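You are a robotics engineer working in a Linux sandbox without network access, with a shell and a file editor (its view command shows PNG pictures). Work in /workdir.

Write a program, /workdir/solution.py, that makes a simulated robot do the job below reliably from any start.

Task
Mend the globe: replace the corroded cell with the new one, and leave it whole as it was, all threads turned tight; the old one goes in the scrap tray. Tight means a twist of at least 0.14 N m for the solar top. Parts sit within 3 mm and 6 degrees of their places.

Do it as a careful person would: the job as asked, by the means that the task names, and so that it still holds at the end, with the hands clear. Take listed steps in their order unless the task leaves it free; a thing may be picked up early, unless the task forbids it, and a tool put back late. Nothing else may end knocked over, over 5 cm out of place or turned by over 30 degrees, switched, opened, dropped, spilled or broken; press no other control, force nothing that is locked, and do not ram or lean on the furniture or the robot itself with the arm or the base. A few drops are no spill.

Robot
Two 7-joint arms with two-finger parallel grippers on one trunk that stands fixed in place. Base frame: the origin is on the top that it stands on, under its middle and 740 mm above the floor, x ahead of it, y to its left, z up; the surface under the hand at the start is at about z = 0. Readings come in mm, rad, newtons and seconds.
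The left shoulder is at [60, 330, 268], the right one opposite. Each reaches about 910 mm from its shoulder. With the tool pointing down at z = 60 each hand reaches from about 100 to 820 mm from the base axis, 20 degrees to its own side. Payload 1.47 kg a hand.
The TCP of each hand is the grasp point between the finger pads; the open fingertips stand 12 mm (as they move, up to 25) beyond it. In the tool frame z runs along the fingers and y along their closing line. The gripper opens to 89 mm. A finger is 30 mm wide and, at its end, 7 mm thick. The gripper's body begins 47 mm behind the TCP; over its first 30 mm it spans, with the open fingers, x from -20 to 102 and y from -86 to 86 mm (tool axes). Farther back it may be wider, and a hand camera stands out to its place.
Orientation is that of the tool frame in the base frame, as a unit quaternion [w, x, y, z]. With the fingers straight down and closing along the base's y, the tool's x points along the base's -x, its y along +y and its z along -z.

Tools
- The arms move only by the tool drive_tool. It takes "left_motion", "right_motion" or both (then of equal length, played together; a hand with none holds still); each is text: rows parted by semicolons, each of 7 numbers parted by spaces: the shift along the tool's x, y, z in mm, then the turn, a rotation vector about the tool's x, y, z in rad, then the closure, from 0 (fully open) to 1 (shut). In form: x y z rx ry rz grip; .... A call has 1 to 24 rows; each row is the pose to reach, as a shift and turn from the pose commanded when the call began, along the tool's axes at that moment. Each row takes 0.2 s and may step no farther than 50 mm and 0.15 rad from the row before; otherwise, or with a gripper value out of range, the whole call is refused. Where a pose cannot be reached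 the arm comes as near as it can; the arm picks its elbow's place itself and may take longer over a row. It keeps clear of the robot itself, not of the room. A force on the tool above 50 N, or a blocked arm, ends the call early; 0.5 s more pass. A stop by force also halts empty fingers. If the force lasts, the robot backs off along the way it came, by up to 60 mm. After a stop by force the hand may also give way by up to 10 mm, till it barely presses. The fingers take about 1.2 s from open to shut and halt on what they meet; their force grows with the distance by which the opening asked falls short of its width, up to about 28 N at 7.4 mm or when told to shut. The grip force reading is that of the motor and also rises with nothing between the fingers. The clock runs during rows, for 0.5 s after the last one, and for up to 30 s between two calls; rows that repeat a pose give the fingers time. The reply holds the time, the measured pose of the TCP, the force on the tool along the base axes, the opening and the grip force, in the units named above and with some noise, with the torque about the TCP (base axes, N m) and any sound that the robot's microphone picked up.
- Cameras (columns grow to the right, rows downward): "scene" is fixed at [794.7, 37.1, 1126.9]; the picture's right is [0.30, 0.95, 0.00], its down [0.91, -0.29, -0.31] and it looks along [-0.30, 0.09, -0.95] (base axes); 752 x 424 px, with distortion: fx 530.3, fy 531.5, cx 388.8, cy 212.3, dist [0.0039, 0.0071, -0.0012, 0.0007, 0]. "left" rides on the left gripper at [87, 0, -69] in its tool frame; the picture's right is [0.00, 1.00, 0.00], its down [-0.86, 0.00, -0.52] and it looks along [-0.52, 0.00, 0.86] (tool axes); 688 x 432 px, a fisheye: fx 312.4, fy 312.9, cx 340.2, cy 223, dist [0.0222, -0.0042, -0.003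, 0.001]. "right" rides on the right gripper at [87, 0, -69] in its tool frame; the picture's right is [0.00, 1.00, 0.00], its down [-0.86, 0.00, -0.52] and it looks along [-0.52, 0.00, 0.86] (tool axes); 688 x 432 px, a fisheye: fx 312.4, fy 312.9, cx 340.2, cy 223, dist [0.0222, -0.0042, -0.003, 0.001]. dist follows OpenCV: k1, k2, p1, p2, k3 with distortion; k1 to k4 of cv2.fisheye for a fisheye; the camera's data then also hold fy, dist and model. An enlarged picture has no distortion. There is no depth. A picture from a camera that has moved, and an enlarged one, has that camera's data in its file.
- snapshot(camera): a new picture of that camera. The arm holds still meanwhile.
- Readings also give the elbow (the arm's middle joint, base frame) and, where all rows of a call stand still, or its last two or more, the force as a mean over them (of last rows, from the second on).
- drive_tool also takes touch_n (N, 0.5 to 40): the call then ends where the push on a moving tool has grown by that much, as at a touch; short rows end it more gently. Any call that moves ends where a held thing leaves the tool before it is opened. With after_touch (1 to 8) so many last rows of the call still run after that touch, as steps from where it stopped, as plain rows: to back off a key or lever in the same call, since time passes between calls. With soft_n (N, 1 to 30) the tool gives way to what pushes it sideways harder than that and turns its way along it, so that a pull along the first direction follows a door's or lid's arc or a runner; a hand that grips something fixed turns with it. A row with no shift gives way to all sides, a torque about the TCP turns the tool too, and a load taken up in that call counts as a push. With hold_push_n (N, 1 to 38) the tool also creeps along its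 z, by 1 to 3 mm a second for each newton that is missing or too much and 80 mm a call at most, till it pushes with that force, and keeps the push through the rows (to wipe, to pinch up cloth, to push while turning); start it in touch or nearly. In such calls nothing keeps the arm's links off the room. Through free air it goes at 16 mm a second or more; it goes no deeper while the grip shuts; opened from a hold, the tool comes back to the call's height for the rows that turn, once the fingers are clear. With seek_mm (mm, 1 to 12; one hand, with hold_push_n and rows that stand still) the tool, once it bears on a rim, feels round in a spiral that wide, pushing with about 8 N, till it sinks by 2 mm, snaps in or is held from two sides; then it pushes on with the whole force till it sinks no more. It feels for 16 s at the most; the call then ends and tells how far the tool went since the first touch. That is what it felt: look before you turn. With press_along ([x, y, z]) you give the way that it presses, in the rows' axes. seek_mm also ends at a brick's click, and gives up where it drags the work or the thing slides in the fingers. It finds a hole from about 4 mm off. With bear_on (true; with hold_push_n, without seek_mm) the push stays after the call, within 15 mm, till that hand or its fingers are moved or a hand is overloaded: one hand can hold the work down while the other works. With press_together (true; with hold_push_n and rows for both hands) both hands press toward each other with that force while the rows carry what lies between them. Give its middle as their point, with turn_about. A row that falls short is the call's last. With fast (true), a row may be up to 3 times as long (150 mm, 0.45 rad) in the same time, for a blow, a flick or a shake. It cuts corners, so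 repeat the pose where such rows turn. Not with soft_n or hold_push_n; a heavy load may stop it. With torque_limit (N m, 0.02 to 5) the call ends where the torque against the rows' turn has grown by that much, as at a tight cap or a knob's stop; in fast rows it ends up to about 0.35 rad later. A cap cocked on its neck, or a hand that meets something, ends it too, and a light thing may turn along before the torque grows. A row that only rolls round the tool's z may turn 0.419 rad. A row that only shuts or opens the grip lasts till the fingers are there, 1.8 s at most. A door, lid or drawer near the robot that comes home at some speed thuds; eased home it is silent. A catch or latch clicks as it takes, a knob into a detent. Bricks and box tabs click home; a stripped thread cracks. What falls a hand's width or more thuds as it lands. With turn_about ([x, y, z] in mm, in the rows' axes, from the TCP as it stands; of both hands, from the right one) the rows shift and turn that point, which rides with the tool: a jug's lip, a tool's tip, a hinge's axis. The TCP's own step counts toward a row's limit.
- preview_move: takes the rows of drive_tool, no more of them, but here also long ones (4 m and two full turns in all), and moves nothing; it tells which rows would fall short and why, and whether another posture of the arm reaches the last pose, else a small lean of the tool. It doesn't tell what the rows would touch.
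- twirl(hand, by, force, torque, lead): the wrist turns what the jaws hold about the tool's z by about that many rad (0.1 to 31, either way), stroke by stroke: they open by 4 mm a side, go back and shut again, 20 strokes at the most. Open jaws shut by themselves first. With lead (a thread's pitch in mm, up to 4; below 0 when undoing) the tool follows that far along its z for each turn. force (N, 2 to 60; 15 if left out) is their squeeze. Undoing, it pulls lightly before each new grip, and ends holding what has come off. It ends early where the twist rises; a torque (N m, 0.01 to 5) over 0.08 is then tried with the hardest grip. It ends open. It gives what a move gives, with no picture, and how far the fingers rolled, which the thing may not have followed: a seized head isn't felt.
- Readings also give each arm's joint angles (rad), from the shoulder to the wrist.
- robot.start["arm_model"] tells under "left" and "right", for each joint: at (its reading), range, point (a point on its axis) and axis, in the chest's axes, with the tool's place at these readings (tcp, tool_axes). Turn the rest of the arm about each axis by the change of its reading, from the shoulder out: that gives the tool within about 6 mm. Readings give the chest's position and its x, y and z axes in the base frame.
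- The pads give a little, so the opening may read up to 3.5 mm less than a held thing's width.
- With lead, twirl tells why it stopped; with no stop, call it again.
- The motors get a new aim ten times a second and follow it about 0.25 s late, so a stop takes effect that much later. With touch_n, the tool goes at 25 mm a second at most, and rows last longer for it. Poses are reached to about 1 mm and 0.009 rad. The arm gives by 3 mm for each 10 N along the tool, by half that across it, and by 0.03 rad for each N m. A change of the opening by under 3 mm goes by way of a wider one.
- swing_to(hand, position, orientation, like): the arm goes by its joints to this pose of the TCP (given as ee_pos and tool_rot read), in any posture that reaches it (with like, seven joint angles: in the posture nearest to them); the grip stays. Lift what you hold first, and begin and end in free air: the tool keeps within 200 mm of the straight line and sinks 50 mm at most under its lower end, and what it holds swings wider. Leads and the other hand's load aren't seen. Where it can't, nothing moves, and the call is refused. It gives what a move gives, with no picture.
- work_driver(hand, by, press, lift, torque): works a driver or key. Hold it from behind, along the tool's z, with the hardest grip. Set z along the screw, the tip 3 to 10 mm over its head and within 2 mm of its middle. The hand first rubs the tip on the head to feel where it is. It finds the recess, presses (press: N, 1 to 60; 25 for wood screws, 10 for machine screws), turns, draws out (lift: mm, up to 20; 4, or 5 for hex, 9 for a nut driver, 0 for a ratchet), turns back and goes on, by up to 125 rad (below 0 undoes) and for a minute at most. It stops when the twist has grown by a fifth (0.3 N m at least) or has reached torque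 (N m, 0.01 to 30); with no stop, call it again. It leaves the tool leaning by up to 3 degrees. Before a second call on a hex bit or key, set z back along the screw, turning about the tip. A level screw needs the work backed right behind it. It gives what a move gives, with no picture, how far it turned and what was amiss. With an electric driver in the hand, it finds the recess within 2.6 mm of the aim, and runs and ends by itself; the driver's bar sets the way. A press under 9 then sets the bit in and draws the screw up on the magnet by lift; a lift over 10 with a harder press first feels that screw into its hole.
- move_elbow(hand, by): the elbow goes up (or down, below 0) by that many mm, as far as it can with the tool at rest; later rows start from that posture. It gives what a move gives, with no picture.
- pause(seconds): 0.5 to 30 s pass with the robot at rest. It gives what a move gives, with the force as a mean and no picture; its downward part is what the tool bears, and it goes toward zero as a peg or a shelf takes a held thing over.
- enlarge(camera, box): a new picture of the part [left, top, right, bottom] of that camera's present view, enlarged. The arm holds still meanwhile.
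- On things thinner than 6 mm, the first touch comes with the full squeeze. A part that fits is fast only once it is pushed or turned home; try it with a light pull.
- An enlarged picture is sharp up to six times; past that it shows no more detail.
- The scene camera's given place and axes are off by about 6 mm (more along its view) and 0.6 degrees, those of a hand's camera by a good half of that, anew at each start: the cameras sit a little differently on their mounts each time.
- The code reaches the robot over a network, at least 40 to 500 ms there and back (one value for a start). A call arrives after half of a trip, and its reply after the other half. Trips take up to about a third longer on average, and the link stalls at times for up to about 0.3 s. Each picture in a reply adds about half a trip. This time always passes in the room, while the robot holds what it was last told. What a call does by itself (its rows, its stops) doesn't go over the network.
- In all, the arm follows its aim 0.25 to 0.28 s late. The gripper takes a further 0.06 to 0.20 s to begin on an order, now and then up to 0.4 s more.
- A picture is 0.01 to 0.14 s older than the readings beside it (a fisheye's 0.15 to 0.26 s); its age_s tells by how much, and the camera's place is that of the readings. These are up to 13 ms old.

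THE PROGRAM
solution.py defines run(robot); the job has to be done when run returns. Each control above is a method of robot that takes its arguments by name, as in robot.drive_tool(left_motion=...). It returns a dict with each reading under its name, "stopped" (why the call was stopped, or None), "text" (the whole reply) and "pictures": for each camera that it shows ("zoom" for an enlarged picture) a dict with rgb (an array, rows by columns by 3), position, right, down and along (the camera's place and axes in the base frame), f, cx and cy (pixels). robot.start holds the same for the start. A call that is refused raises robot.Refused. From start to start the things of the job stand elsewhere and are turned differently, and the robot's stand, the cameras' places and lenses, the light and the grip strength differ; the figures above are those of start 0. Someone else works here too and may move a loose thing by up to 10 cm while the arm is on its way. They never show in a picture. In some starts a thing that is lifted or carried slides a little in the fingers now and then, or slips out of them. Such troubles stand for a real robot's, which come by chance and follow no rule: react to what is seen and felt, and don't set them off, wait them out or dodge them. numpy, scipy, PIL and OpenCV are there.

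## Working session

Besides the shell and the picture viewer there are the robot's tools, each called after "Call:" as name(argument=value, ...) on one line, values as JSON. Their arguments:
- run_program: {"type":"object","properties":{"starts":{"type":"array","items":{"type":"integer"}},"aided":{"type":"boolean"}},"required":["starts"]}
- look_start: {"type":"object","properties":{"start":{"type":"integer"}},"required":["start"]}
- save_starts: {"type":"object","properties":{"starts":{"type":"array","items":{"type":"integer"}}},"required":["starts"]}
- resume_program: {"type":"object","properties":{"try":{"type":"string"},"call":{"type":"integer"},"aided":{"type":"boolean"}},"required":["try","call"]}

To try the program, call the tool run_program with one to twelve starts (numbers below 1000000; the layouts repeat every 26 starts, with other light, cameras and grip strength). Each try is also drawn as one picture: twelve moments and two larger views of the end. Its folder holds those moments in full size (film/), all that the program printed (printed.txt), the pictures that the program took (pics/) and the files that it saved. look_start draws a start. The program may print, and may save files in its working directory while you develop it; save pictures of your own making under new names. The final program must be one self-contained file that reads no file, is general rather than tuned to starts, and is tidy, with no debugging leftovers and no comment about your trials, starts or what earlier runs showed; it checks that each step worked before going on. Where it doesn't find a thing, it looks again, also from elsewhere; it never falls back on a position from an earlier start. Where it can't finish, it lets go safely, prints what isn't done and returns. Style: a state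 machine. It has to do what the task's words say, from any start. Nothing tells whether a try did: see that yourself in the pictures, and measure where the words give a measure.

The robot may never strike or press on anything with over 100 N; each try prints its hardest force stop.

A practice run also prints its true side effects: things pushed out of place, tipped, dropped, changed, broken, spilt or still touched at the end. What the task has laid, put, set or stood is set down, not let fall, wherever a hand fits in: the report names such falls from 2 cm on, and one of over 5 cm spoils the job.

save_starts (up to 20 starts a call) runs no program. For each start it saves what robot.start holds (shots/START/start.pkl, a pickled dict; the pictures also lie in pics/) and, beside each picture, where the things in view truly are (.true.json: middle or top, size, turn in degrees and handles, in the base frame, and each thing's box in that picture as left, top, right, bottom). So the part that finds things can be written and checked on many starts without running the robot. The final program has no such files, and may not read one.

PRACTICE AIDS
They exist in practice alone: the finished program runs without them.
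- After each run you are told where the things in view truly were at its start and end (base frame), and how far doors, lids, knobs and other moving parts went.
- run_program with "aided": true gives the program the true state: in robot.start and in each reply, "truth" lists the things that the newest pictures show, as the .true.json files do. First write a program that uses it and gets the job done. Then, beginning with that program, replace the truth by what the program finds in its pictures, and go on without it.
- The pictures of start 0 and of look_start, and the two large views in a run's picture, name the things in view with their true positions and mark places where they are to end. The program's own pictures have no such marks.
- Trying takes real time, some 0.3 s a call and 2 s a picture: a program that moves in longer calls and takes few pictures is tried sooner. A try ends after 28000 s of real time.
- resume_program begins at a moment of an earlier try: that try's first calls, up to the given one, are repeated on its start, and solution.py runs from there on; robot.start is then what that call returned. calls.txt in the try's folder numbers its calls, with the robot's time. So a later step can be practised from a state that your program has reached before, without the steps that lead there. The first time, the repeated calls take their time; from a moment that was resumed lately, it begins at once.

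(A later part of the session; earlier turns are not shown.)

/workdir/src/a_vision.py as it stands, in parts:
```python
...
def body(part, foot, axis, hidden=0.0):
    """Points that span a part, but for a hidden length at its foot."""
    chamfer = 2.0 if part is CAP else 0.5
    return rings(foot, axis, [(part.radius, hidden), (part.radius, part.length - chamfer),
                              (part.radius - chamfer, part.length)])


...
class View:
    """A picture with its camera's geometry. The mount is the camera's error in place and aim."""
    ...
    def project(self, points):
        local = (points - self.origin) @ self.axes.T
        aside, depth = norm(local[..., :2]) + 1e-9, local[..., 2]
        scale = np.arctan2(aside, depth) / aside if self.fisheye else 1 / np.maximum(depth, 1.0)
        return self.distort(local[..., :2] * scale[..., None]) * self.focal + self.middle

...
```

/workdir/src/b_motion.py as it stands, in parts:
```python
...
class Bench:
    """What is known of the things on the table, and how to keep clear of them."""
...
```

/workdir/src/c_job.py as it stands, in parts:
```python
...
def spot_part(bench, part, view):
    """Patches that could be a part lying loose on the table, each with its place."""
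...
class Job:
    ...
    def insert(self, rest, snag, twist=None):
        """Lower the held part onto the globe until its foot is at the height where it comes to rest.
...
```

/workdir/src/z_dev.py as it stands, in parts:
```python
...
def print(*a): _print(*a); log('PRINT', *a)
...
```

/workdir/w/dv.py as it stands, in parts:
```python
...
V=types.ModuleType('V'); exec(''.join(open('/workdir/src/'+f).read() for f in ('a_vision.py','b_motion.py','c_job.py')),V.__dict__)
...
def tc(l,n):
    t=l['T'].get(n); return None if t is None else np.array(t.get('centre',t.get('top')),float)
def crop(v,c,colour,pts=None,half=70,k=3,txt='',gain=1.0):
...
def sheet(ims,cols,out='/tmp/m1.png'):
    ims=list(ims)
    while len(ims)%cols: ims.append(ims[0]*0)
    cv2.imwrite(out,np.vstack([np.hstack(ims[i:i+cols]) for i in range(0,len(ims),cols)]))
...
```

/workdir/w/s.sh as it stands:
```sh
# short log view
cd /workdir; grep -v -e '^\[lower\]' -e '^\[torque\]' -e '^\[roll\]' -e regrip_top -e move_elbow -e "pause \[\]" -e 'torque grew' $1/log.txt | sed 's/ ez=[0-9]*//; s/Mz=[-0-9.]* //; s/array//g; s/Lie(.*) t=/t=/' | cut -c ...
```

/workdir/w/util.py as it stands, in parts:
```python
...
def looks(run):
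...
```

Call:
run_program(starts=[6,8,17,40,47,49], aided=true)

```text
start 6: the program ran to its end; ended at 554 s after 275 calls; force stops 0; side effects: none; picture: runs/016_start6/film.png
truly, at the start (base frame, mm): globe lantern middle [116.0, -129.0, 72.0], turned -86.0 degrees; new cell middle [12.0, -141.0, 25.0], turned 171.0 degrees; solar top middle [116.0, -129.0, 156.0], turned -86.0 degrees; scrap tray top [224.0, 172.0, 4.0], turned -115.0 degrees; globe lantern leaflet middle [429.0, -352.0, 133.0], turned -71.0 degrees; cell board middle [180.0, -270.0, 12.0], turned -90.0 degrees
truly, at the end (base frame, mm): globe lantern middle [116.0, -129.0, 72.0], turned -86.0 degrees; new cell middle [12.0, -141.0, 25.0], turned 171.0 degrees; contact cap middle [241.0, -559.0, 13.0], turned 141.0 degrees; solar top middle [351.0, 1.0, 22.0], turned -84.0 degrees; corroded cell middle [490.0, 29.0, 25.0], turned -121.0 degrees; scrap tray top [224.0, 172.0, 4.0], turned -115.0 degrees; cell board middle [180.0, -270.0, 12.0], turned -90.0 degrees; globe lantern leaflet middle [429.0, -352.0, 133.0], turned -71.0 degrees
scrap_old_cell: the corroded cell is left for the other hand
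scrap_old_cell: the left arm did not get where it was sent
scrap_old_cell: the right arm did not get where it was sent
scrap_old_cell: the right arm did not get where it was sent
scrap_old_cell: the right arm did not get where it was sent
scrap_old_cell: the right arm did not get where it was sent
Not finished: the corroded cell is not in the scrap tray; the new cell is not in place under its cap; the solar top is not screwed tight

start 8: the program ran to its end; ended at 659 s after 350 calls; force stops 0; side effects: none; picture: runs/016_start8/film.png
truly, at the start (base frame, mm): globe lantern middle [160.0, -26.0, 72.0], turned -145.0 degrees; new cell middle [197.0, -219.0, 33.0], turned 113.0 degrees; solar top middle [160.0, -26.0, 156.0], turned -145.0 degrees; scrap tray top [231.0, 217.0, 4.0], turned -62.0 degrees; globe lantern leaflet middle [434.0, -307.0, 133.0], turned -85.0 degrees; scrap tray middle [231.0, 217.0, 14.0], turned -62.0 degrees; cell board middle [231.0, -218.0, 12.0], turned -94.0 degrees
truly, at the end (base frame, mm): globe lantern middle [161.0, -25.0, 72.0], turned -146.0 degrees; new cell middle [161.0, -25.0, 139.0], turned -172.0 degrees; solar top middle [161.0, -25.0, 156.0], turned -120.0 degrees; corroded cell middle [232.0, 216.0, 29.0], turned -111.0 degrees; scrap tray top [231.0, 217.0, 4.0], turned -62.0 degrees; globe lantern leaflet middle [434.0, -307.0, 133.0], turned -85.0 degrees; scrap tray middle [231.0, 217.0, 14.0], turned -62.0 degrees; cell board middle [231.0, -218.0, 12.0], turned -94.0 degrees
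The globe is mended: new cell in, cap clicked home, top tight, old cell in the tray.

start 17: the program ran to its end; ended at 786 s after 462 calls; force stops 0; side effects: none; picture: runs/016_start17/film.png
truly, at the start (base frame, mm): globe lantern middle [267.0, -1.0, 72.0], turned 68.0 degrees; new cell middle [441.0, 143.0, 33.0], turned 131.0 degrees; solar top middle [267.0, -1.0, 156.0], turned 68.0 degrees; scrap tray top [99.0, -114.0, 4.0], turned 34.0 degrees; cell board middle [398.0, 162.0, 12.0], turned 44.0 degrees; globe lantern leaflet middle [369.0, 409.0, 133.0], turned 38.0 degrees; scrap tray middle [99.0, -114.0, 14.0], turned 34.0 degrees
truly, at the end (base frame, mm): globe lantern middle [264.0, -15.0, 72.0], turned 71.0 degrees; new cell middle [264.0, -16.0, 139.0], turned -134.0 degrees; solar top middle [264.0, -15.0, 156.0], turned 70.0 degrees; corroded cell middle [98.0, -115.0, 29.0], turned 61.0 degrees; scrap tray top [99.0, -114.0, 4.0], turned 34.0 degrees; globe lantern leaflet middle [369.0, 409.0, 133.0], turned 38.0 degrees
put_on_top: the solar top does not go into its place
put_on_top: the solar top does not go into its place
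put_on_top: the solar top does not go into its place
The globe is mended: new cell in, cap clicked home, top tight, old cell in the tray.

start 40: the program ran to its end; ended at 566 s after 349 calls; force stops 0; side effects: none; picture: runs/016_start40/film.png
truly, at the start (base frame, mm): globe lantern middle [155.0, 153.0, 72.0], turned 107.0 degrees; new cell middle [317.0, 116.0, 25.0], turned 49.0 degrees; solar top middle [155.0, 153.0, 156.0], turned 107.0 degrees; scrap tray top [116.0, -87.0, 4.0], turned 50.0 degrees; globe lantern leaflet middle [322.0, 504.0, 133.0], turned 58.0 degrees; cell board middle [407.0, 194.0, 12.0], turned 44.0 degrees
truly, at the end (base frame, mm): globe lantern middle [155.0, 150.0, 72.0], turned 110.0 degrees; new cell middle [317.0, 116.0, 25.0], turned 49.0 degrees; contact cap middle [499.0, 30.0, 13.0], turned 136.0 degrees; solar top middle [351.0, -19.0, 22.0], turned 146.0 degrees; corroded cell middle [448.0, -70.0, 25.0], turned 126.0 degrees; scrap tray top [116.0, -87.0, 4.0], turned 50.0 degrees
scrap_old_cell: the corroded cell is left for the other hand
scrap_old_cell: the left arm did not get where it was sent
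inspect: the left arm did not get where it was sent
survey: the left arm did not get where it was sent
survey: the left arm did not get where it was sent
survey: the left arm did not get where it was sent
survey: the left arm did not get where it was sent
survey: the left arm did not get where it was sent
Not finished: the corroded cell is not in the scrap tray; the new cell is not in place under its cap; the solar top is not screwed tight

start 47: the program ran to its end; ended at 818 s after 393 calls; force stops 2, the hardest at 53 N; side effects: globe body on the floor; globe hood on the floor; globe top on the floor; picture: runs/016_start47/film.png
truly, at the start (base frame, mm): globe lantern middle [508.0, -191.0, 72.0], turned -36.0 degrees; new cell middle [560.0, -29.0, 25.0], turned -180.0 degrees; solar top middle [508.0, -191.0, 156.0], turned -36.0 degrees; scrap tray top [277.0, -27.0, 4.0], turned -33.0 degrees; scrap tray middle [277.0, -27.0, 14.0], turned -33.0 degrees
truly, at the end (base frame, mm): globe lantern middle [-188.0, -689.0, -670.0], turned -119.0 degrees; corroded cell middle [279.0, -28.0, 29.0], turned -12.0 degrees; scrap tray top [277.0, -27.0, 4.0], turned -33.0 degrees
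put_on_top: the solar top does not go into its place
while setting a part down: the right arm did not get where it was sent
inspect: the globe is not where it was
while setting a part down: the right arm did not get where it was sent
inspect: the globe is not where it was
inspect: the globe is not where it was
inspect: the globe is not where it was
inspect: the globe is not where it was
inspect: the globe is not where it was
Not finished: the solar top is not screwed tight

start 49: the program ran to its end; ended at 1137 s after 612 calls; force stops 2, the hardest at 50 N; side effects: globe body on the floor; globe cell on the floor; globe hood on the floor; globe top on the floor; picture: runs/016_start49/film.png
truly, at the start (base frame, mm): globe lantern middle [328.0, 92.0, 72.0], turned 26.0 degrees; new cell middle [527.0, 142.0, 25.0], turned 173.0 degrees; solar top middle [328.0, 92.0, 156.0], turned 26.0 degrees; scrap tray top [108.0, -95.0, 4.0], turned 48.0 degrees; globe lantern leaflet middle [339.0, 475.0, 133.0], turned 56.0 degrees; cell board middle [456.0, 215.0, 12.0], turned 54.0 degrees; scrap tray middle [108.0, -95.0, 14.0], turned 48.0 degrees
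truly, at the end (base frame, mm): globe lantern middle [544.0, -660.0, -670.0], turned -125.0 degrees; solar top middle [478.0, -608.0, -696.0], turned 62.0 degrees; corroded cell middle [107.0, -95.0, 29.0], turned 46.0 degrees; scrap tray top [108.0, -95.0, 4.0], turned 48.0 degrees; globe lantern leaflet middle [339.0, 475.0, 133.0], turned 56.0 degrees; cell board middle [456.0, 215.0, 12.0], turned 54.0 degrees
put_on_top: the solar top does not go into its place
put_on_top: the solar top does not go into its place
put_on_top: the solar top does not go into its place
while setting a part down: the right arm did not get where it was sent
inspect: the globe does not stay in its place
while setting a part down: the right arm did not get where it was sent
survey: the globe or the scrap tray is nowhere to be seen
survey: the globe or the scrap tray is nowhere to be seen
survey: the globe or the scrap tray is nowhere to be seen
survey: the globe or the scrap tray is nowhere to be seen
survey: the globe or the scrap tray is nowhere to be seen
Not finished: the solar top is not screwed tight
```

```bash
cd /workdir && for s in 47 49; do echo "=== $s"; grep -n -A14 "examine. solar top" runs/016_start$s/log.txt | sed 's/ ez=[0-9]*//; s/array//g; s/Lie(.*) t=/t=/' | cut -c1-250 | head -62; done
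```

```text
=== 47
53:[examine] solar top [430.  90.  22.] -> t=422.1 r p=[429.2  91.4  82.6] b=0.00 F=[-0.4  0.  -0.5] Mz=0.01 w=88.2 ERR solar top [ 0.09 -0.14  0.  ] (([430.09,  89.86,  22.  ]), ([0., 0., 1.]))
54-[lower] 53.599999999999994 6 -> False t=429.8 r p=[430.3  90.   29.9] b=0.01 F=[ 0.5 -0.4 -0.2] Mz=-0.01 w=88.7 
55-[close_on] solar top [430.09  89.86  28.  ] -> None t=434.9 r p=[430.1  89.7  28.3] b=0.00 F=[0.2 0.7 0.2] Mz=-0.02 w=57.8 
56-   held solar top [-0.35 -0.   27.46] true [ 0.31 -0.11 28.4 ] tilt 0
57-[lower] 54 3 -> True t=460.9 r p=[ 508.9 -191.3  167.1] b=2.20 F=[ 1.7 -2.5 -2.2] Mz=0.01 w=57.8 
58-    > 478.4 drive_tool ['the right tool went since the first touch: [-0.4, 0.1, 0.0]']
59-PRINT put_on_top: the solar top does not go into its place
60-    > 491.6 drive_tool ['stops so far: 1, the hardest at 50 N', 'stopped in row 18 (right hand): the force on the tool passed its limit at 50 N (the readings are from after the stop); the commanded pose is now the measured one']
61-PRINT while setting a part down: the right arm did not get where it was sent
62-[recover] -> None t=491.6 r p=[420.7 106.6 158.7] b=2.07 F=[  0.1  -0.1 -13.8] Mz=0.03 w=57.6 
63-    > 497.2 drive_tool ['stops so far: 1, the hardest at 50 N']
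64-    > 498.6 pause ['stops so far: 1, the hardest at 50 N']
65-   globe misfit [ 524.8  -222.75    0.  ] 3.39 17
66-PRINT inspect: the globe is not where it was
67-    > 501.4 drive_tool ['stops so far: 1, the hardest at 50 N']
=== 49
53:[examine] solar top [460. -60.  22.] -> t=346.9 r p=[461.4 -55.8  82.6] b=0.73 F=[0.9 0.1 0.7] Mz=-0.02 w=88.9 ERR solar top [-0.86 -0.55  0.  ] (([458.14, -60.55,  22.  ]), ([0., 0., 1.]))
54-[lower] 54.5 6 -> False t=354.7 r p=[458.3 -61.3  27.7] b=0.73 F=[ 0.1 -0.8 -0.5] Mz=0.01 w=88.9 
55-[close_on] solar top [458.14 -60.55  28.  ] -> None t=360.5 r p=[457.8 -60.6  27.9] b=0.73 F=[ 0.2 -0.7  0.3] Mz=-0.03 w=57.8 
56-   held solar top [ 0.35 -0.   28.44] true [ 1.21  0.07 27.7 ] tilt 0
57-[lower] 54 3 -> True t=381.2 r p=[328.1  92.3 166.4] b=2.21 F=[ 3.4 -0.4  0.1] Mz=-0.01 w=57.8 
58-    > 398.4 drive_tool ['the right tool went since the first touch: [-0.2, -0.3, -0.2]']
59-PRINT put_on_top: the solar top does not go into its place
60-[lower] 48 3 -> True t=414.1 r p=[469.5 -49.5  27.7] b=0.85 F=[ 0.3 -0.3  0.2] Mz=-0.03 w=57.8 
61-[set_down] [470. -50.   0.] -> None t=418.9 r p=[469.2 -49.9  87.7] b=0.85 F=[0.5 0.6 0. ] Mz=0.05 w=88.9 
62-[recover] -> None t=420.9 r p=[469.2 -49.7 149.6] b=0.85 F=[-0.1 -0.2 -0.5] Mz=-0.01 w=88.9 
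63-[inspect] -> put_on_top t=425.4 r p=[323.9  62.3 248.6] b=0.49 F=[ 0.7 -0.3  0. ] Mz=0.0 w=88.9 ERR globe lantern [-1.01  0.5 ] g=[324.99  83.5 ] crown=contact cap
64:[examine] solar top [470. -50.  22.] -> t=436.9 r p=[478.8 -48.1  83.4] b=0.24 F=[-0.7 -0.9  0.1] Mz=0.03 w=88.9 ERR solar top [-1.    0.12  0.  ] (([468.  , -49.88,  22.  ]), ([0., 0., 1.]))
65-[lower] 54.3 6 -> False t=444.7 r p=[469.5 -49.7  29. ] b=0.25 F=[0.3 0.4 0.3] Mz=-0.01 w=88.9 
66-[close_on] solar top [468.   -49.88  28.  ] -> None t=449.0 r p=[468.  -50.1  27.7] b=0.25 F=[0.1 0.9 0.3] Mz=-0.02 w=56.9 
67-   held solar top [ 0.27  0.   28.73] true [ 1.76 -0.57 27.2 ] tilt 0
68-[lower] 54 3 -> True t=470.6 r p=[326.9  83.4 166.1] b=2.21 F=[ 2.1  2.8 -0.6] Mz=-0.02 w=56.9 
69-    > 487.8 drive_tool ['the right tool went since the first touch: [-1.4, -0.7, -0.2]']
70-PRINT put_on_top: the solar top does not go into its place
71-[lower] 48 3 -> True t=501.6 r p=[ 380.2 -110.4   27.6] b=2.20 F=[-0.3  0.6  0.6] Mz=0.01 w=56.9 
72-[set_down] [ 380. -110.    0.] -> None t=506.3 r p=[ 378.8 -111.3   86.9] b=2.20 F=[-0.8  0.4 -0.1] Mz=0.02 w=88.9 
73-[recover] -> None t=508.4 r p=[ 379.3 -109.9  146.8] b=2.20 F=[-0.1 -0.7  0.4] Mz=-0.02 w=88.9 
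74-[inspect] -> put_on_top t=513.1 r p=[355.   79.7 248.8] b=2.08 F=[-1.4  0.4 -1. ] Mz=-0.01 w=88.9 ERR globe lantern [-0.85 -0.09] g=[322.15  75.91] crown=contact cap
75:[examine] solar top [ 380. -110.   22.] -> t=533.0 r p=[ 378.7 -109.6   83.2] b=0.24 F=[-0.2  0.3 -0.4] Mz=0.02 w=88.9 ERR solar top [-1.21 -0.05  0.  ] (([ 377.79, -111.05,   22.  ]), ([0., 0., 1.]))
76-[lower] 54.099999999999994 6 -> False t=540.8 r p=[ 378.2 -111.5   28.5] b=0.24 F=[-0.1 -0.7  0.9] Mz=0.0 w=88.9 
77-[close_on] solar top [ 377.79 -111.05   28.  ] -> None t=545.6 r p=[ 378.2 -110.8   27.6] b=0.24 F=[0.4 0.5 0.5] Mz=0.03 w=56.7 
78-   held solar top [ 0.37  0.   28.21] true [ 0.7   0.06 27.3 ] tilt 0
79-[lower] 54 3 -> True t=565.9 r p=[323.6  76.1 166.2] b=2.20 F=[2.  3.9 0.2] Mz=-0.02 w=56.7 
80-    > 583.1 drive_tool ['the right tool went since the first touch: [0.0, 0.2, -0.2]']
81-PRINT put_on_top: the solar top does not go into its place
82-    > 593.7 drive_tool ['stops so far: 1, the hardest at 50 N', 'stopped in row 15 (right hand): the force on the tool passed its limit at 50 N (the readings are from after the stop); the commanded pose is now the measured one']
83-PRINT while setting a part down: the right arm did not get where it was sent
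84-[recover] -> None t=593.7 r p=[ 377.1 -119.5  155.9] b=2.08 F=[-5.5 -2.3  1.2] Mz=0.08 w=56.7 
85-    > 597.3 drive_tool ['stops so far: 1, the hardest at 50 N']
86-    > 598.4 pause ['stops so far: 1, the hardest at 50 N']
87-   globe misfit [351.91  69.99   0.  ] 1.26 18
88-    > 599.8 drive_tool ['stops so far: 1, the hardest at 50 N']
89-    > 600.8 pause ['stops so far: 1, the hardest at 50 N']
```

```bash
cd /workdir && for s in 6 40; do echo "=== $s"; sh w/s.sh runs/016_start$s 330 | grep -A16 "left for the other"; done; grep -h -e "screw_down" -e "insert. 138" runs/016_start{8,17}/log.txt | cut -c1-200
```

```text
=== 6
PRINT scrap_old_cell: the corroded cell is left for the other hand
[recover] -> None t=308.4 r p=[490.1  30.5 176.4] b=1.71 F=[ 0.1 -0.3 -0.3] w=70.7 
[inspect] -> scrap_old_cell t=314.9 r p=[ 146.1 -133.3  246.8] b=1.72 F=[-0.4  0.1 -0.1] w=70.7 ERR globe lantern [-0.5   0.45] g=[ 115.5  -128.55] crown=None
[examine] corroded cell [490.  30.  25.] -> None t=387.2 l p=[489.5  27.4 115.2] b=-0.00 F=[ 0.1  0.  -0.3] w=88.9  None
PRINT scrap_old_cell: the left arm did not get where it was sent
[recover] -> None t=403.6 r p=[ 321.3 -426.9  442.8] b=1.00 F=[-0.9 -0.8 -0.2] w=88.8 
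[inspect] -> scrap_old_cell t=411.6 r p=[ 131.5 -149.6  247.6] b=0.84 F=[-0.8  0.4  0.3] w=88.8 ERR globe lantern [-0.57  0.6 ] g=[ 115.43 -128.4 ] crown=None
[examine] corroded cell [ 136.7  -122.91   25.  ] -> None t=469.6 r p=[ -75.6 -641.3  173.8] b=-0.68 F=[-0.4  0.7  0.2] w=88.8  None
    > 488.6 drive_tool ['right hand out of reach, approached as far as the arm can: row 5 (row 5: the arm would meet the other arm; short by 3.0 mm and 0.0 rad)']
PRINT scrap_old_cell: the right arm did not get where it was sent
[recover] -> None t=493.9 r p=[ 67.8 157.7 412.1] b=-0.78 F=[0.2 0.1 0.1] w=88.8 
[inspect] -> scrap_old_cell t=501.3 r p=[ 104.3 -156.5  249.5] b=-0.02 F=[ 0.1 -0.3  0. ] w=88.8 ERR globe lantern [-0.37  0.36] g=[ 115.63 -128.64] crown=None
    > 506.8 drive_tool ["right hand out of reach, approached as far as the arm can: row 11 (row 11: the arm would meet the robot's body; short by 6.0 mm and 0.0 rad)"]
PRINT scrap_old_cell: the right arm did not get where it was sent
[recover] -> None t=512.1 r p=[-56.4 -91.  309.7] b=-0.80 F=[-0.6 -0.5  0.8] w=88.8 
[inspect] -> scrap_old_cell t=516.7 r p=[ 103.8 -153.5  250.5] b=-0.13 F=[-0.1  0.   0.2] w=88.8 ERR globe lantern [-0.29  0.43] g=[ 115.71 -128.57] crown=None
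    > 522.3 drive_tool ["right hand out of reach, approached as far as the arm can: row 11 (row 11: the arm would meet the robot's body; short by 6.0 mm and 0.0 rad)"]
=== 40
PRINT scrap_old_cell: the corroded cell is left for the other hand
[recover] -> None t=242.7 l p=[449.4 -69.9 179. ] b=0.85 F=[ 0.4  0.5 -0.2] w=71.3 
[inspect] -> scrap_old_cell t=248.4 l p=[127.8 164.  251.7] b=0.73 F=[-0.2  0.   0.2] w=71.3 ERR globe lantern [0.87 0.57] g=[155.87 150.57] crown=None
[examine] corroded cell [450. -70.  25.] -> None t=306.0 r p=[445.  -67.8 111.5] b=-0.49 F=[-0.5 -0.4 -0.2] w=88.9  None
[examine] corroded cell [824.25 197.67  25.  ] -> None t=355.6 l p=[447.2 -71.5 111.7] b=-0.00 F=[-0.5 -0.9 -0.7] w=88.6  None
[examine] corroded cell [-52.53 917.44  25.  ] -> None t=387.3 l p=[-50.6 913.  173.2] b=-0.80 F=[-0.1 -0.4 -0.2] w=88.6  None
    > 426.5 drive_tool ['the left upper arm leant on something, up to 4 N']
[examine] corroded cell [-77.22 484.62  25.  ] -> None t=432.8 l p=[-120.8  580.8  172.5] b=-0.81 F=[ 0.1 -0.6  0.1] w=88.6  None
[examine] corroded cell [189.1   91.01  25.  ] -> None t=497.6 l p=[446.  -71.8 110.9] b=-0.00 F=[-0.7  0.3  0.3] w=88.6  None
    > 511.4 drive_tool ["left hand out of reach, approached as far as the arm can: row 18 (row 18: the arm would meet the robot's body; short by 22.0 mm and 0.07 rad)"]
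PRINT scrap_old_cell: the left arm did not get where it was sent
[recover] -> None t=515.2 l p=[-214.8 -170.1  401.7] b=0.46 F=[ 0.6 -0.5 -0.2] w=88.6 
    > 518.5 drive_tool ["left hand out of reach, approached as far as the arm can: row 4 (row 4: the arm would meet the robot's body; short by 12.0 mm and 0.0 rad)"]
PRINT inspect: the left arm did not get where it was sent
[recover] -> None t=522.5 l p=[-166.2  -82.8  460.8] b=0.47 F=[ 0.9  0.4 -0.1] w=88.6 
    > 531.7 drive_tool ['the left upper arm leant on something, up to 43 N', 'hardest press of base, trunk or arm so far: 49 N', 'stops so far: 1', 'stopped in row 10 (left hand): the arm was blocked (upper arm on something outside); the commanded pose is now the measured one']
PRINT survey: the left arm did not get where it was sent
[insert] 138.5 -> None t=534.1 r p=[161.9 -26.  166.7] b=2.21 F=[0.8 0.  0.4] Mz=0.0 w=58.1 ez=558 
[screw_down] -> True t=642.3 r p=[160.7 -24.6 162.8] b=0.49 F=[-1.4 -0.9  7.7] Mz=0.35 w=57.7 ez=554 
[insert] 138.5 -> None t=698.3 r p=[263.2 -15.7 167.4] b=2.18 F=[ 2.   2.6 -1. ] Mz=0.01 w=57.9 ez=562 
[screw_down] -> True t=773.5 r p=[264.3 -15.8 163.4] b=0.64 F=[-2.1 -3.5  6.2] Mz=0.19 w=58.1 ez=565 
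```

```bash
cd /workdir && cat > /tmp/v1.py <<'EOF'
import sys; sys.path.insert(0,'w')
from dv import *
class H:
    def __init__(s,y=0): s.base=np.array([60,y,0.])
b=V.Bench([H(330),H(-330)])
ims=[]
for run in ('runs/016_start6','runs/016_start40'):
    L=looks(run)
    for l in [l for l in L if 'examine' in l['who']][:4]:
        v=V.View(l['pic'],l['mount']); c=tc(l,'corroded cell'); 
        pts=V.body(V.OLD_CELL,c-25*V.UP,V.UP)
        ims.append(crop(v,v.project(c),'brown',pts,half=55,k=3,txt=str(len(V.spot_part(b,V.OLD_CELL,v)))))
        px=v.project(c+[0,0,0]).astype(int); print([round(float(x[px[1],px[0]]),2) for x in v.hsv])
sheet(ims,4)
EOF
python /tmp/v1.py
```

```text
[15.93, 0.75, 0.51]
[14.91, 0.78, 0.84]
[17.26, 0.73, 0.49]
[14.3, 0.79, 0.87]
[25.11, 0.64, 0.46]
[28.96, 0.59, 0.55]
[29.24, 0.64, 0.46]
[29.61, 0.58, 0.56]
```

View /tmp/m1.png

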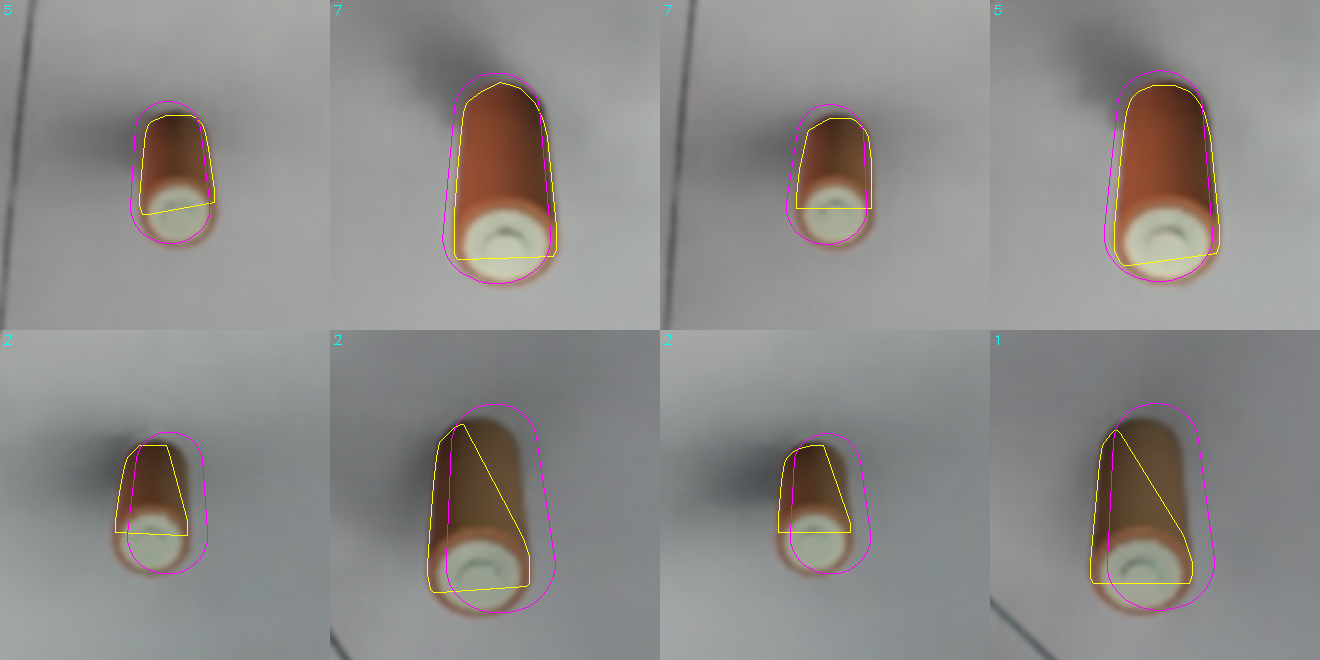

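```bash
cd /workdir && for s in 8 17; do echo == $s; sed -n '/insert. 138/,/screw_down/p' runs/016_start$s/log.txt | grep -e '^\[roll' -e '^\[torque' -e regrip | sed 's/ ez=[0-9]*//; s/ w=.*//; s/ [rl] p=\[[^]]* \([0-9.]*\) *\]/ z=\1/' | tail -32 | cut -c1-130; done
```

```text
== 8
[roll] 2.8 0.28 -> False t=537.2 z=166.2 b=-0.59 F=[-5.6 -1.3  2.4] Mz=0.07
[torque] -> 0.010000000000000002 t=541.3 z=166.2 b=-0.59 F=[-5.9 -0.7  2.6] Mz=-0.02
[roll] 1.1086125101069295 0.28 -> False t=543.1 z=165.5 b=-1.70 F=[-6.6  0.9  3.4] Mz=0.03
[torque] -> -0.0025000000000000005 t=547.4 z=165.6 b=-1.70 F=[-5.5  1.6  2. ] Mz=-0.01
[roll] -2.8 0.4 -> False t=554.6 z=165.1 b=1.10 F=[-0.6 -0.4  0.2] Mz=0.01
[roll] -1.0952669700736375 0.4 -> False t=556.1 z=164.9 b=2.20 F=[-0.4 -0.2  0.1] Mz=0.0
[regrip_top] 2.2 -> None t=565.8 z=165.2 b=2.20 F=[-2.4  2.3  2. ] Mz=0.0
[roll] 2.8 0.28 -> False t=568.7 z= b=-0.60 F=[-4.  -0.3  2.5] Mz=0.0
[torque] -> -0.0125 t=573.0 z= b=-0.61 F=[-4.3 -1.1  4.1] Mz=-0.05
[roll] 1.0932024262377824 0.12 -> False t=576.0 z=163.2 b=-1.70 F=[-4.6  2.5  4.2] Mz=0.02
[torque] -> 0.004999999999999999 t=580.4 z=163.3 b=-1.70 F=[-4.2  1.3  3.4] Mz=0.03
[roll] -2.8 0.4 -> False t=587.3 z=162.2 b=1.11 F=[ 0.7 -0.1 -0.9] Mz=0.01
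[roll] -1.0932803674143372 0.4 -> False t=588.8 z=162.6 b=2.20 F=[-0.1 -0.4  1.1] Mz=0.04
[regrip_top] 2.2 -> None t=598.5 z=163.9 b=2.20 F=[-0.6  2.3  1.5] Mz=-0.02
[roll] 2.8 0.12 -> True t=602.0 z=163.5 b=0.90 F=[ 0.3 -0.8  1.2] Mz=-0.07
[roll] 0.06 0.02 -> False t=603.5 z=163.4 b=0.85 F=[-1.2 -4.4  9.8] Mz=0.1
[torque] -> 0.08750000000000001 t=607.8 z=163.4 b=0.84 F=[-0.7 -4.   8.9] Mz=0.05
[roll] 0.06 0.02 -> False t=609.3 z=163.4 b=0.79 F=[-2.  -4.4  9.7] Mz=0.2
[torque] -> 0.12000000000000001 t=613.5 z=163.4 b=0.78 F=[-2.9 -3.9  9.6] Mz=0.08
[roll] 0.06 0.02 -> False t=615.0 z=163.3 b=0.73 F=[-0.9 -2.7  7.2] Mz=0.17
[torque] -> 0.1525 t=619.2 z=163.3 b=0.72 F=[ 0.  -4.   8.2] Mz=0.14
[roll] 0.06 0.02 -> False t=620.8 z=163.3 b=0.67 F=[-2.  -4.7  9.9] Mz=0.22
[torque] -> 0.16 t=625.1 z=163.3 b=0.66 F=[-2.2 -4.8  9.2] Mz=0.16
[roll] 0.06 0.02 -> False t=626.6 z=163.3 b=0.61 F=[-0.8 -2.8  7.6] Mz=0.24
[torque] -> 0.17750000000000002 t=630.8 z=163.4 b=0.60 F=[-0.6 -2.8  7.5] Mz=0.14
[roll] 0.06 0.02 -> False t=632.4 z=163.3 b=0.55 F=[-2.3 -4.1  9.5] Mz=0.22
[torque] -> 0.19000000000000003 t=636.5 z=163.4 b=0.55 F=[-1.5 -4.3 10.2] Mz=0.17
[roll] 0.06 0.02 -> False t=638.1 z=162.8 b=0.49 F=[-1.8 -1.3  9.2] Mz=0.41
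[torque] -> 0.385 t=642.3 z=162.8 b=0.49 F=[-1.4 -0.9  7.7] Mz=0.35
== 17
[roll] 2.8 0.28 -> False t=701.0 z=166.2 b=-0.62 F=[-2.5  1.8  3.8] Mz=0.04
[torque] -> 0.03 t=704.5 z=166.2 b=-0.62 F=[-3.6  2.   4.7] Mz=0.03
[roll] 1.0802220190271863 0.28 -> False t=706.1 z=165.7 b=-1.70 F=[0.  3.7 2.9] Mz=0.02
[torque] -> 0.0125 t=709.6 z=165.7 b=-1.70 F=[0.  4.3 3.2] Mz=0.05
[roll] -2.8 0.4 -> False t=715.3 z= b=1.10 F=[ 0.4 -1.   0.4] Mz=0.04
[roll] -1.0953854116566777 0.4 -> False t=716.6 z=163.8 b=2.20 F=[0.3 0.  0.4] Mz=0.01
[regrip_top] 2.2 -> None t=722.3 z=165.7 b=2.19 F=[-1.1 -0.1  3.4] Mz=0.01
[roll] 2.8 0.28 -> False t=725.0 z=164.5 b=-0.61 F=[0.4 0.2 4.9] Mz=0.02
[torque] -> 0.024999999999999998 t=728.5 z=164.5 b=-0.62 F=[1.3 0.7 4. ] Mz=0.03
[roll] 1.0837016985075723 0.12 -> False t=731.1 z=163.8 b=-1.69 F=[ 0.7 -2.4  7.3] Mz=0.02
[torque] -> 0.0025000000000000005 t=734.6 z=163.8 b=-1.70 F=[ 2.9 -2.3  6.9] Mz=-0.03
[roll] -2.8 0.4 -> False t=740.5 z=163.1 b=1.11 F=[-0.2  0.2  0.7] Mz=-0.05
[roll] -1.0893004140856792 0.4 -> False t=741.8 z=162.9 b=2.20 F=[-1.   0.5 -0.3] Mz=0.02
[regrip_top] 2.2 -> None t=746.4 z=164.2 b=2.19 F=[ 0.8 -0.2  0.6] Mz=0.0
[roll] 2.8 0.12 -> True t=749.5 z=163.6 b=0.93 F=[-0.9  0.3  1.2] Mz=-0.08
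[roll] 0.06 0.02 -> False t=750.8 z=163.6 b=0.88 F=[-4.3 -5.3 12. ] Mz=0.09
[torque] -> 0.11499999999999999 t=754.3 z=163.5 b=0.88 F=[-3.8 -5.  11.8] Mz=0.1
[roll] 0.06 0.02 -> False t=755.7 z=163.5 b=0.82 F=[-3.5 -3.   8.9] Mz=0.16
[torque] -> 0.14750000000000002 t=759.2 z=163.5 b=0.82 F=[-2.6 -3.8  8.6] Mz=0.15
[roll] 0.06 0.02 -> False t=760.4 z=163.5 b=0.76 F=[-3.9 -5.2  9.9] Mz=0.2
[torque] -> 0.18750000000000003 t=764.0 z=163.5 b=0.76 F=[-3.1 -4.8 10.3] Mz=0.17
[roll] 0.06 0.02 -> False t=765.2 z=163.5 b=0.70 F=[-3.6 -3.8 10.1] Mz=0.21
[torque] -> 0.1825 t=768.7 z=163.4 b=0.70 F=[-1.9 -4.   8.5] Mz=0.15
[roll] 0.06 0.02 -> False t=770.0 z=163.4 b=0.64 F=[-1.4 -2.9  6.9] Mz=0.26
[torque] -> 0.22250000000000003 t=773.5 z=163.4 b=0.64 F=[-2.1 -3.5  6.2] Mz=0.19
```

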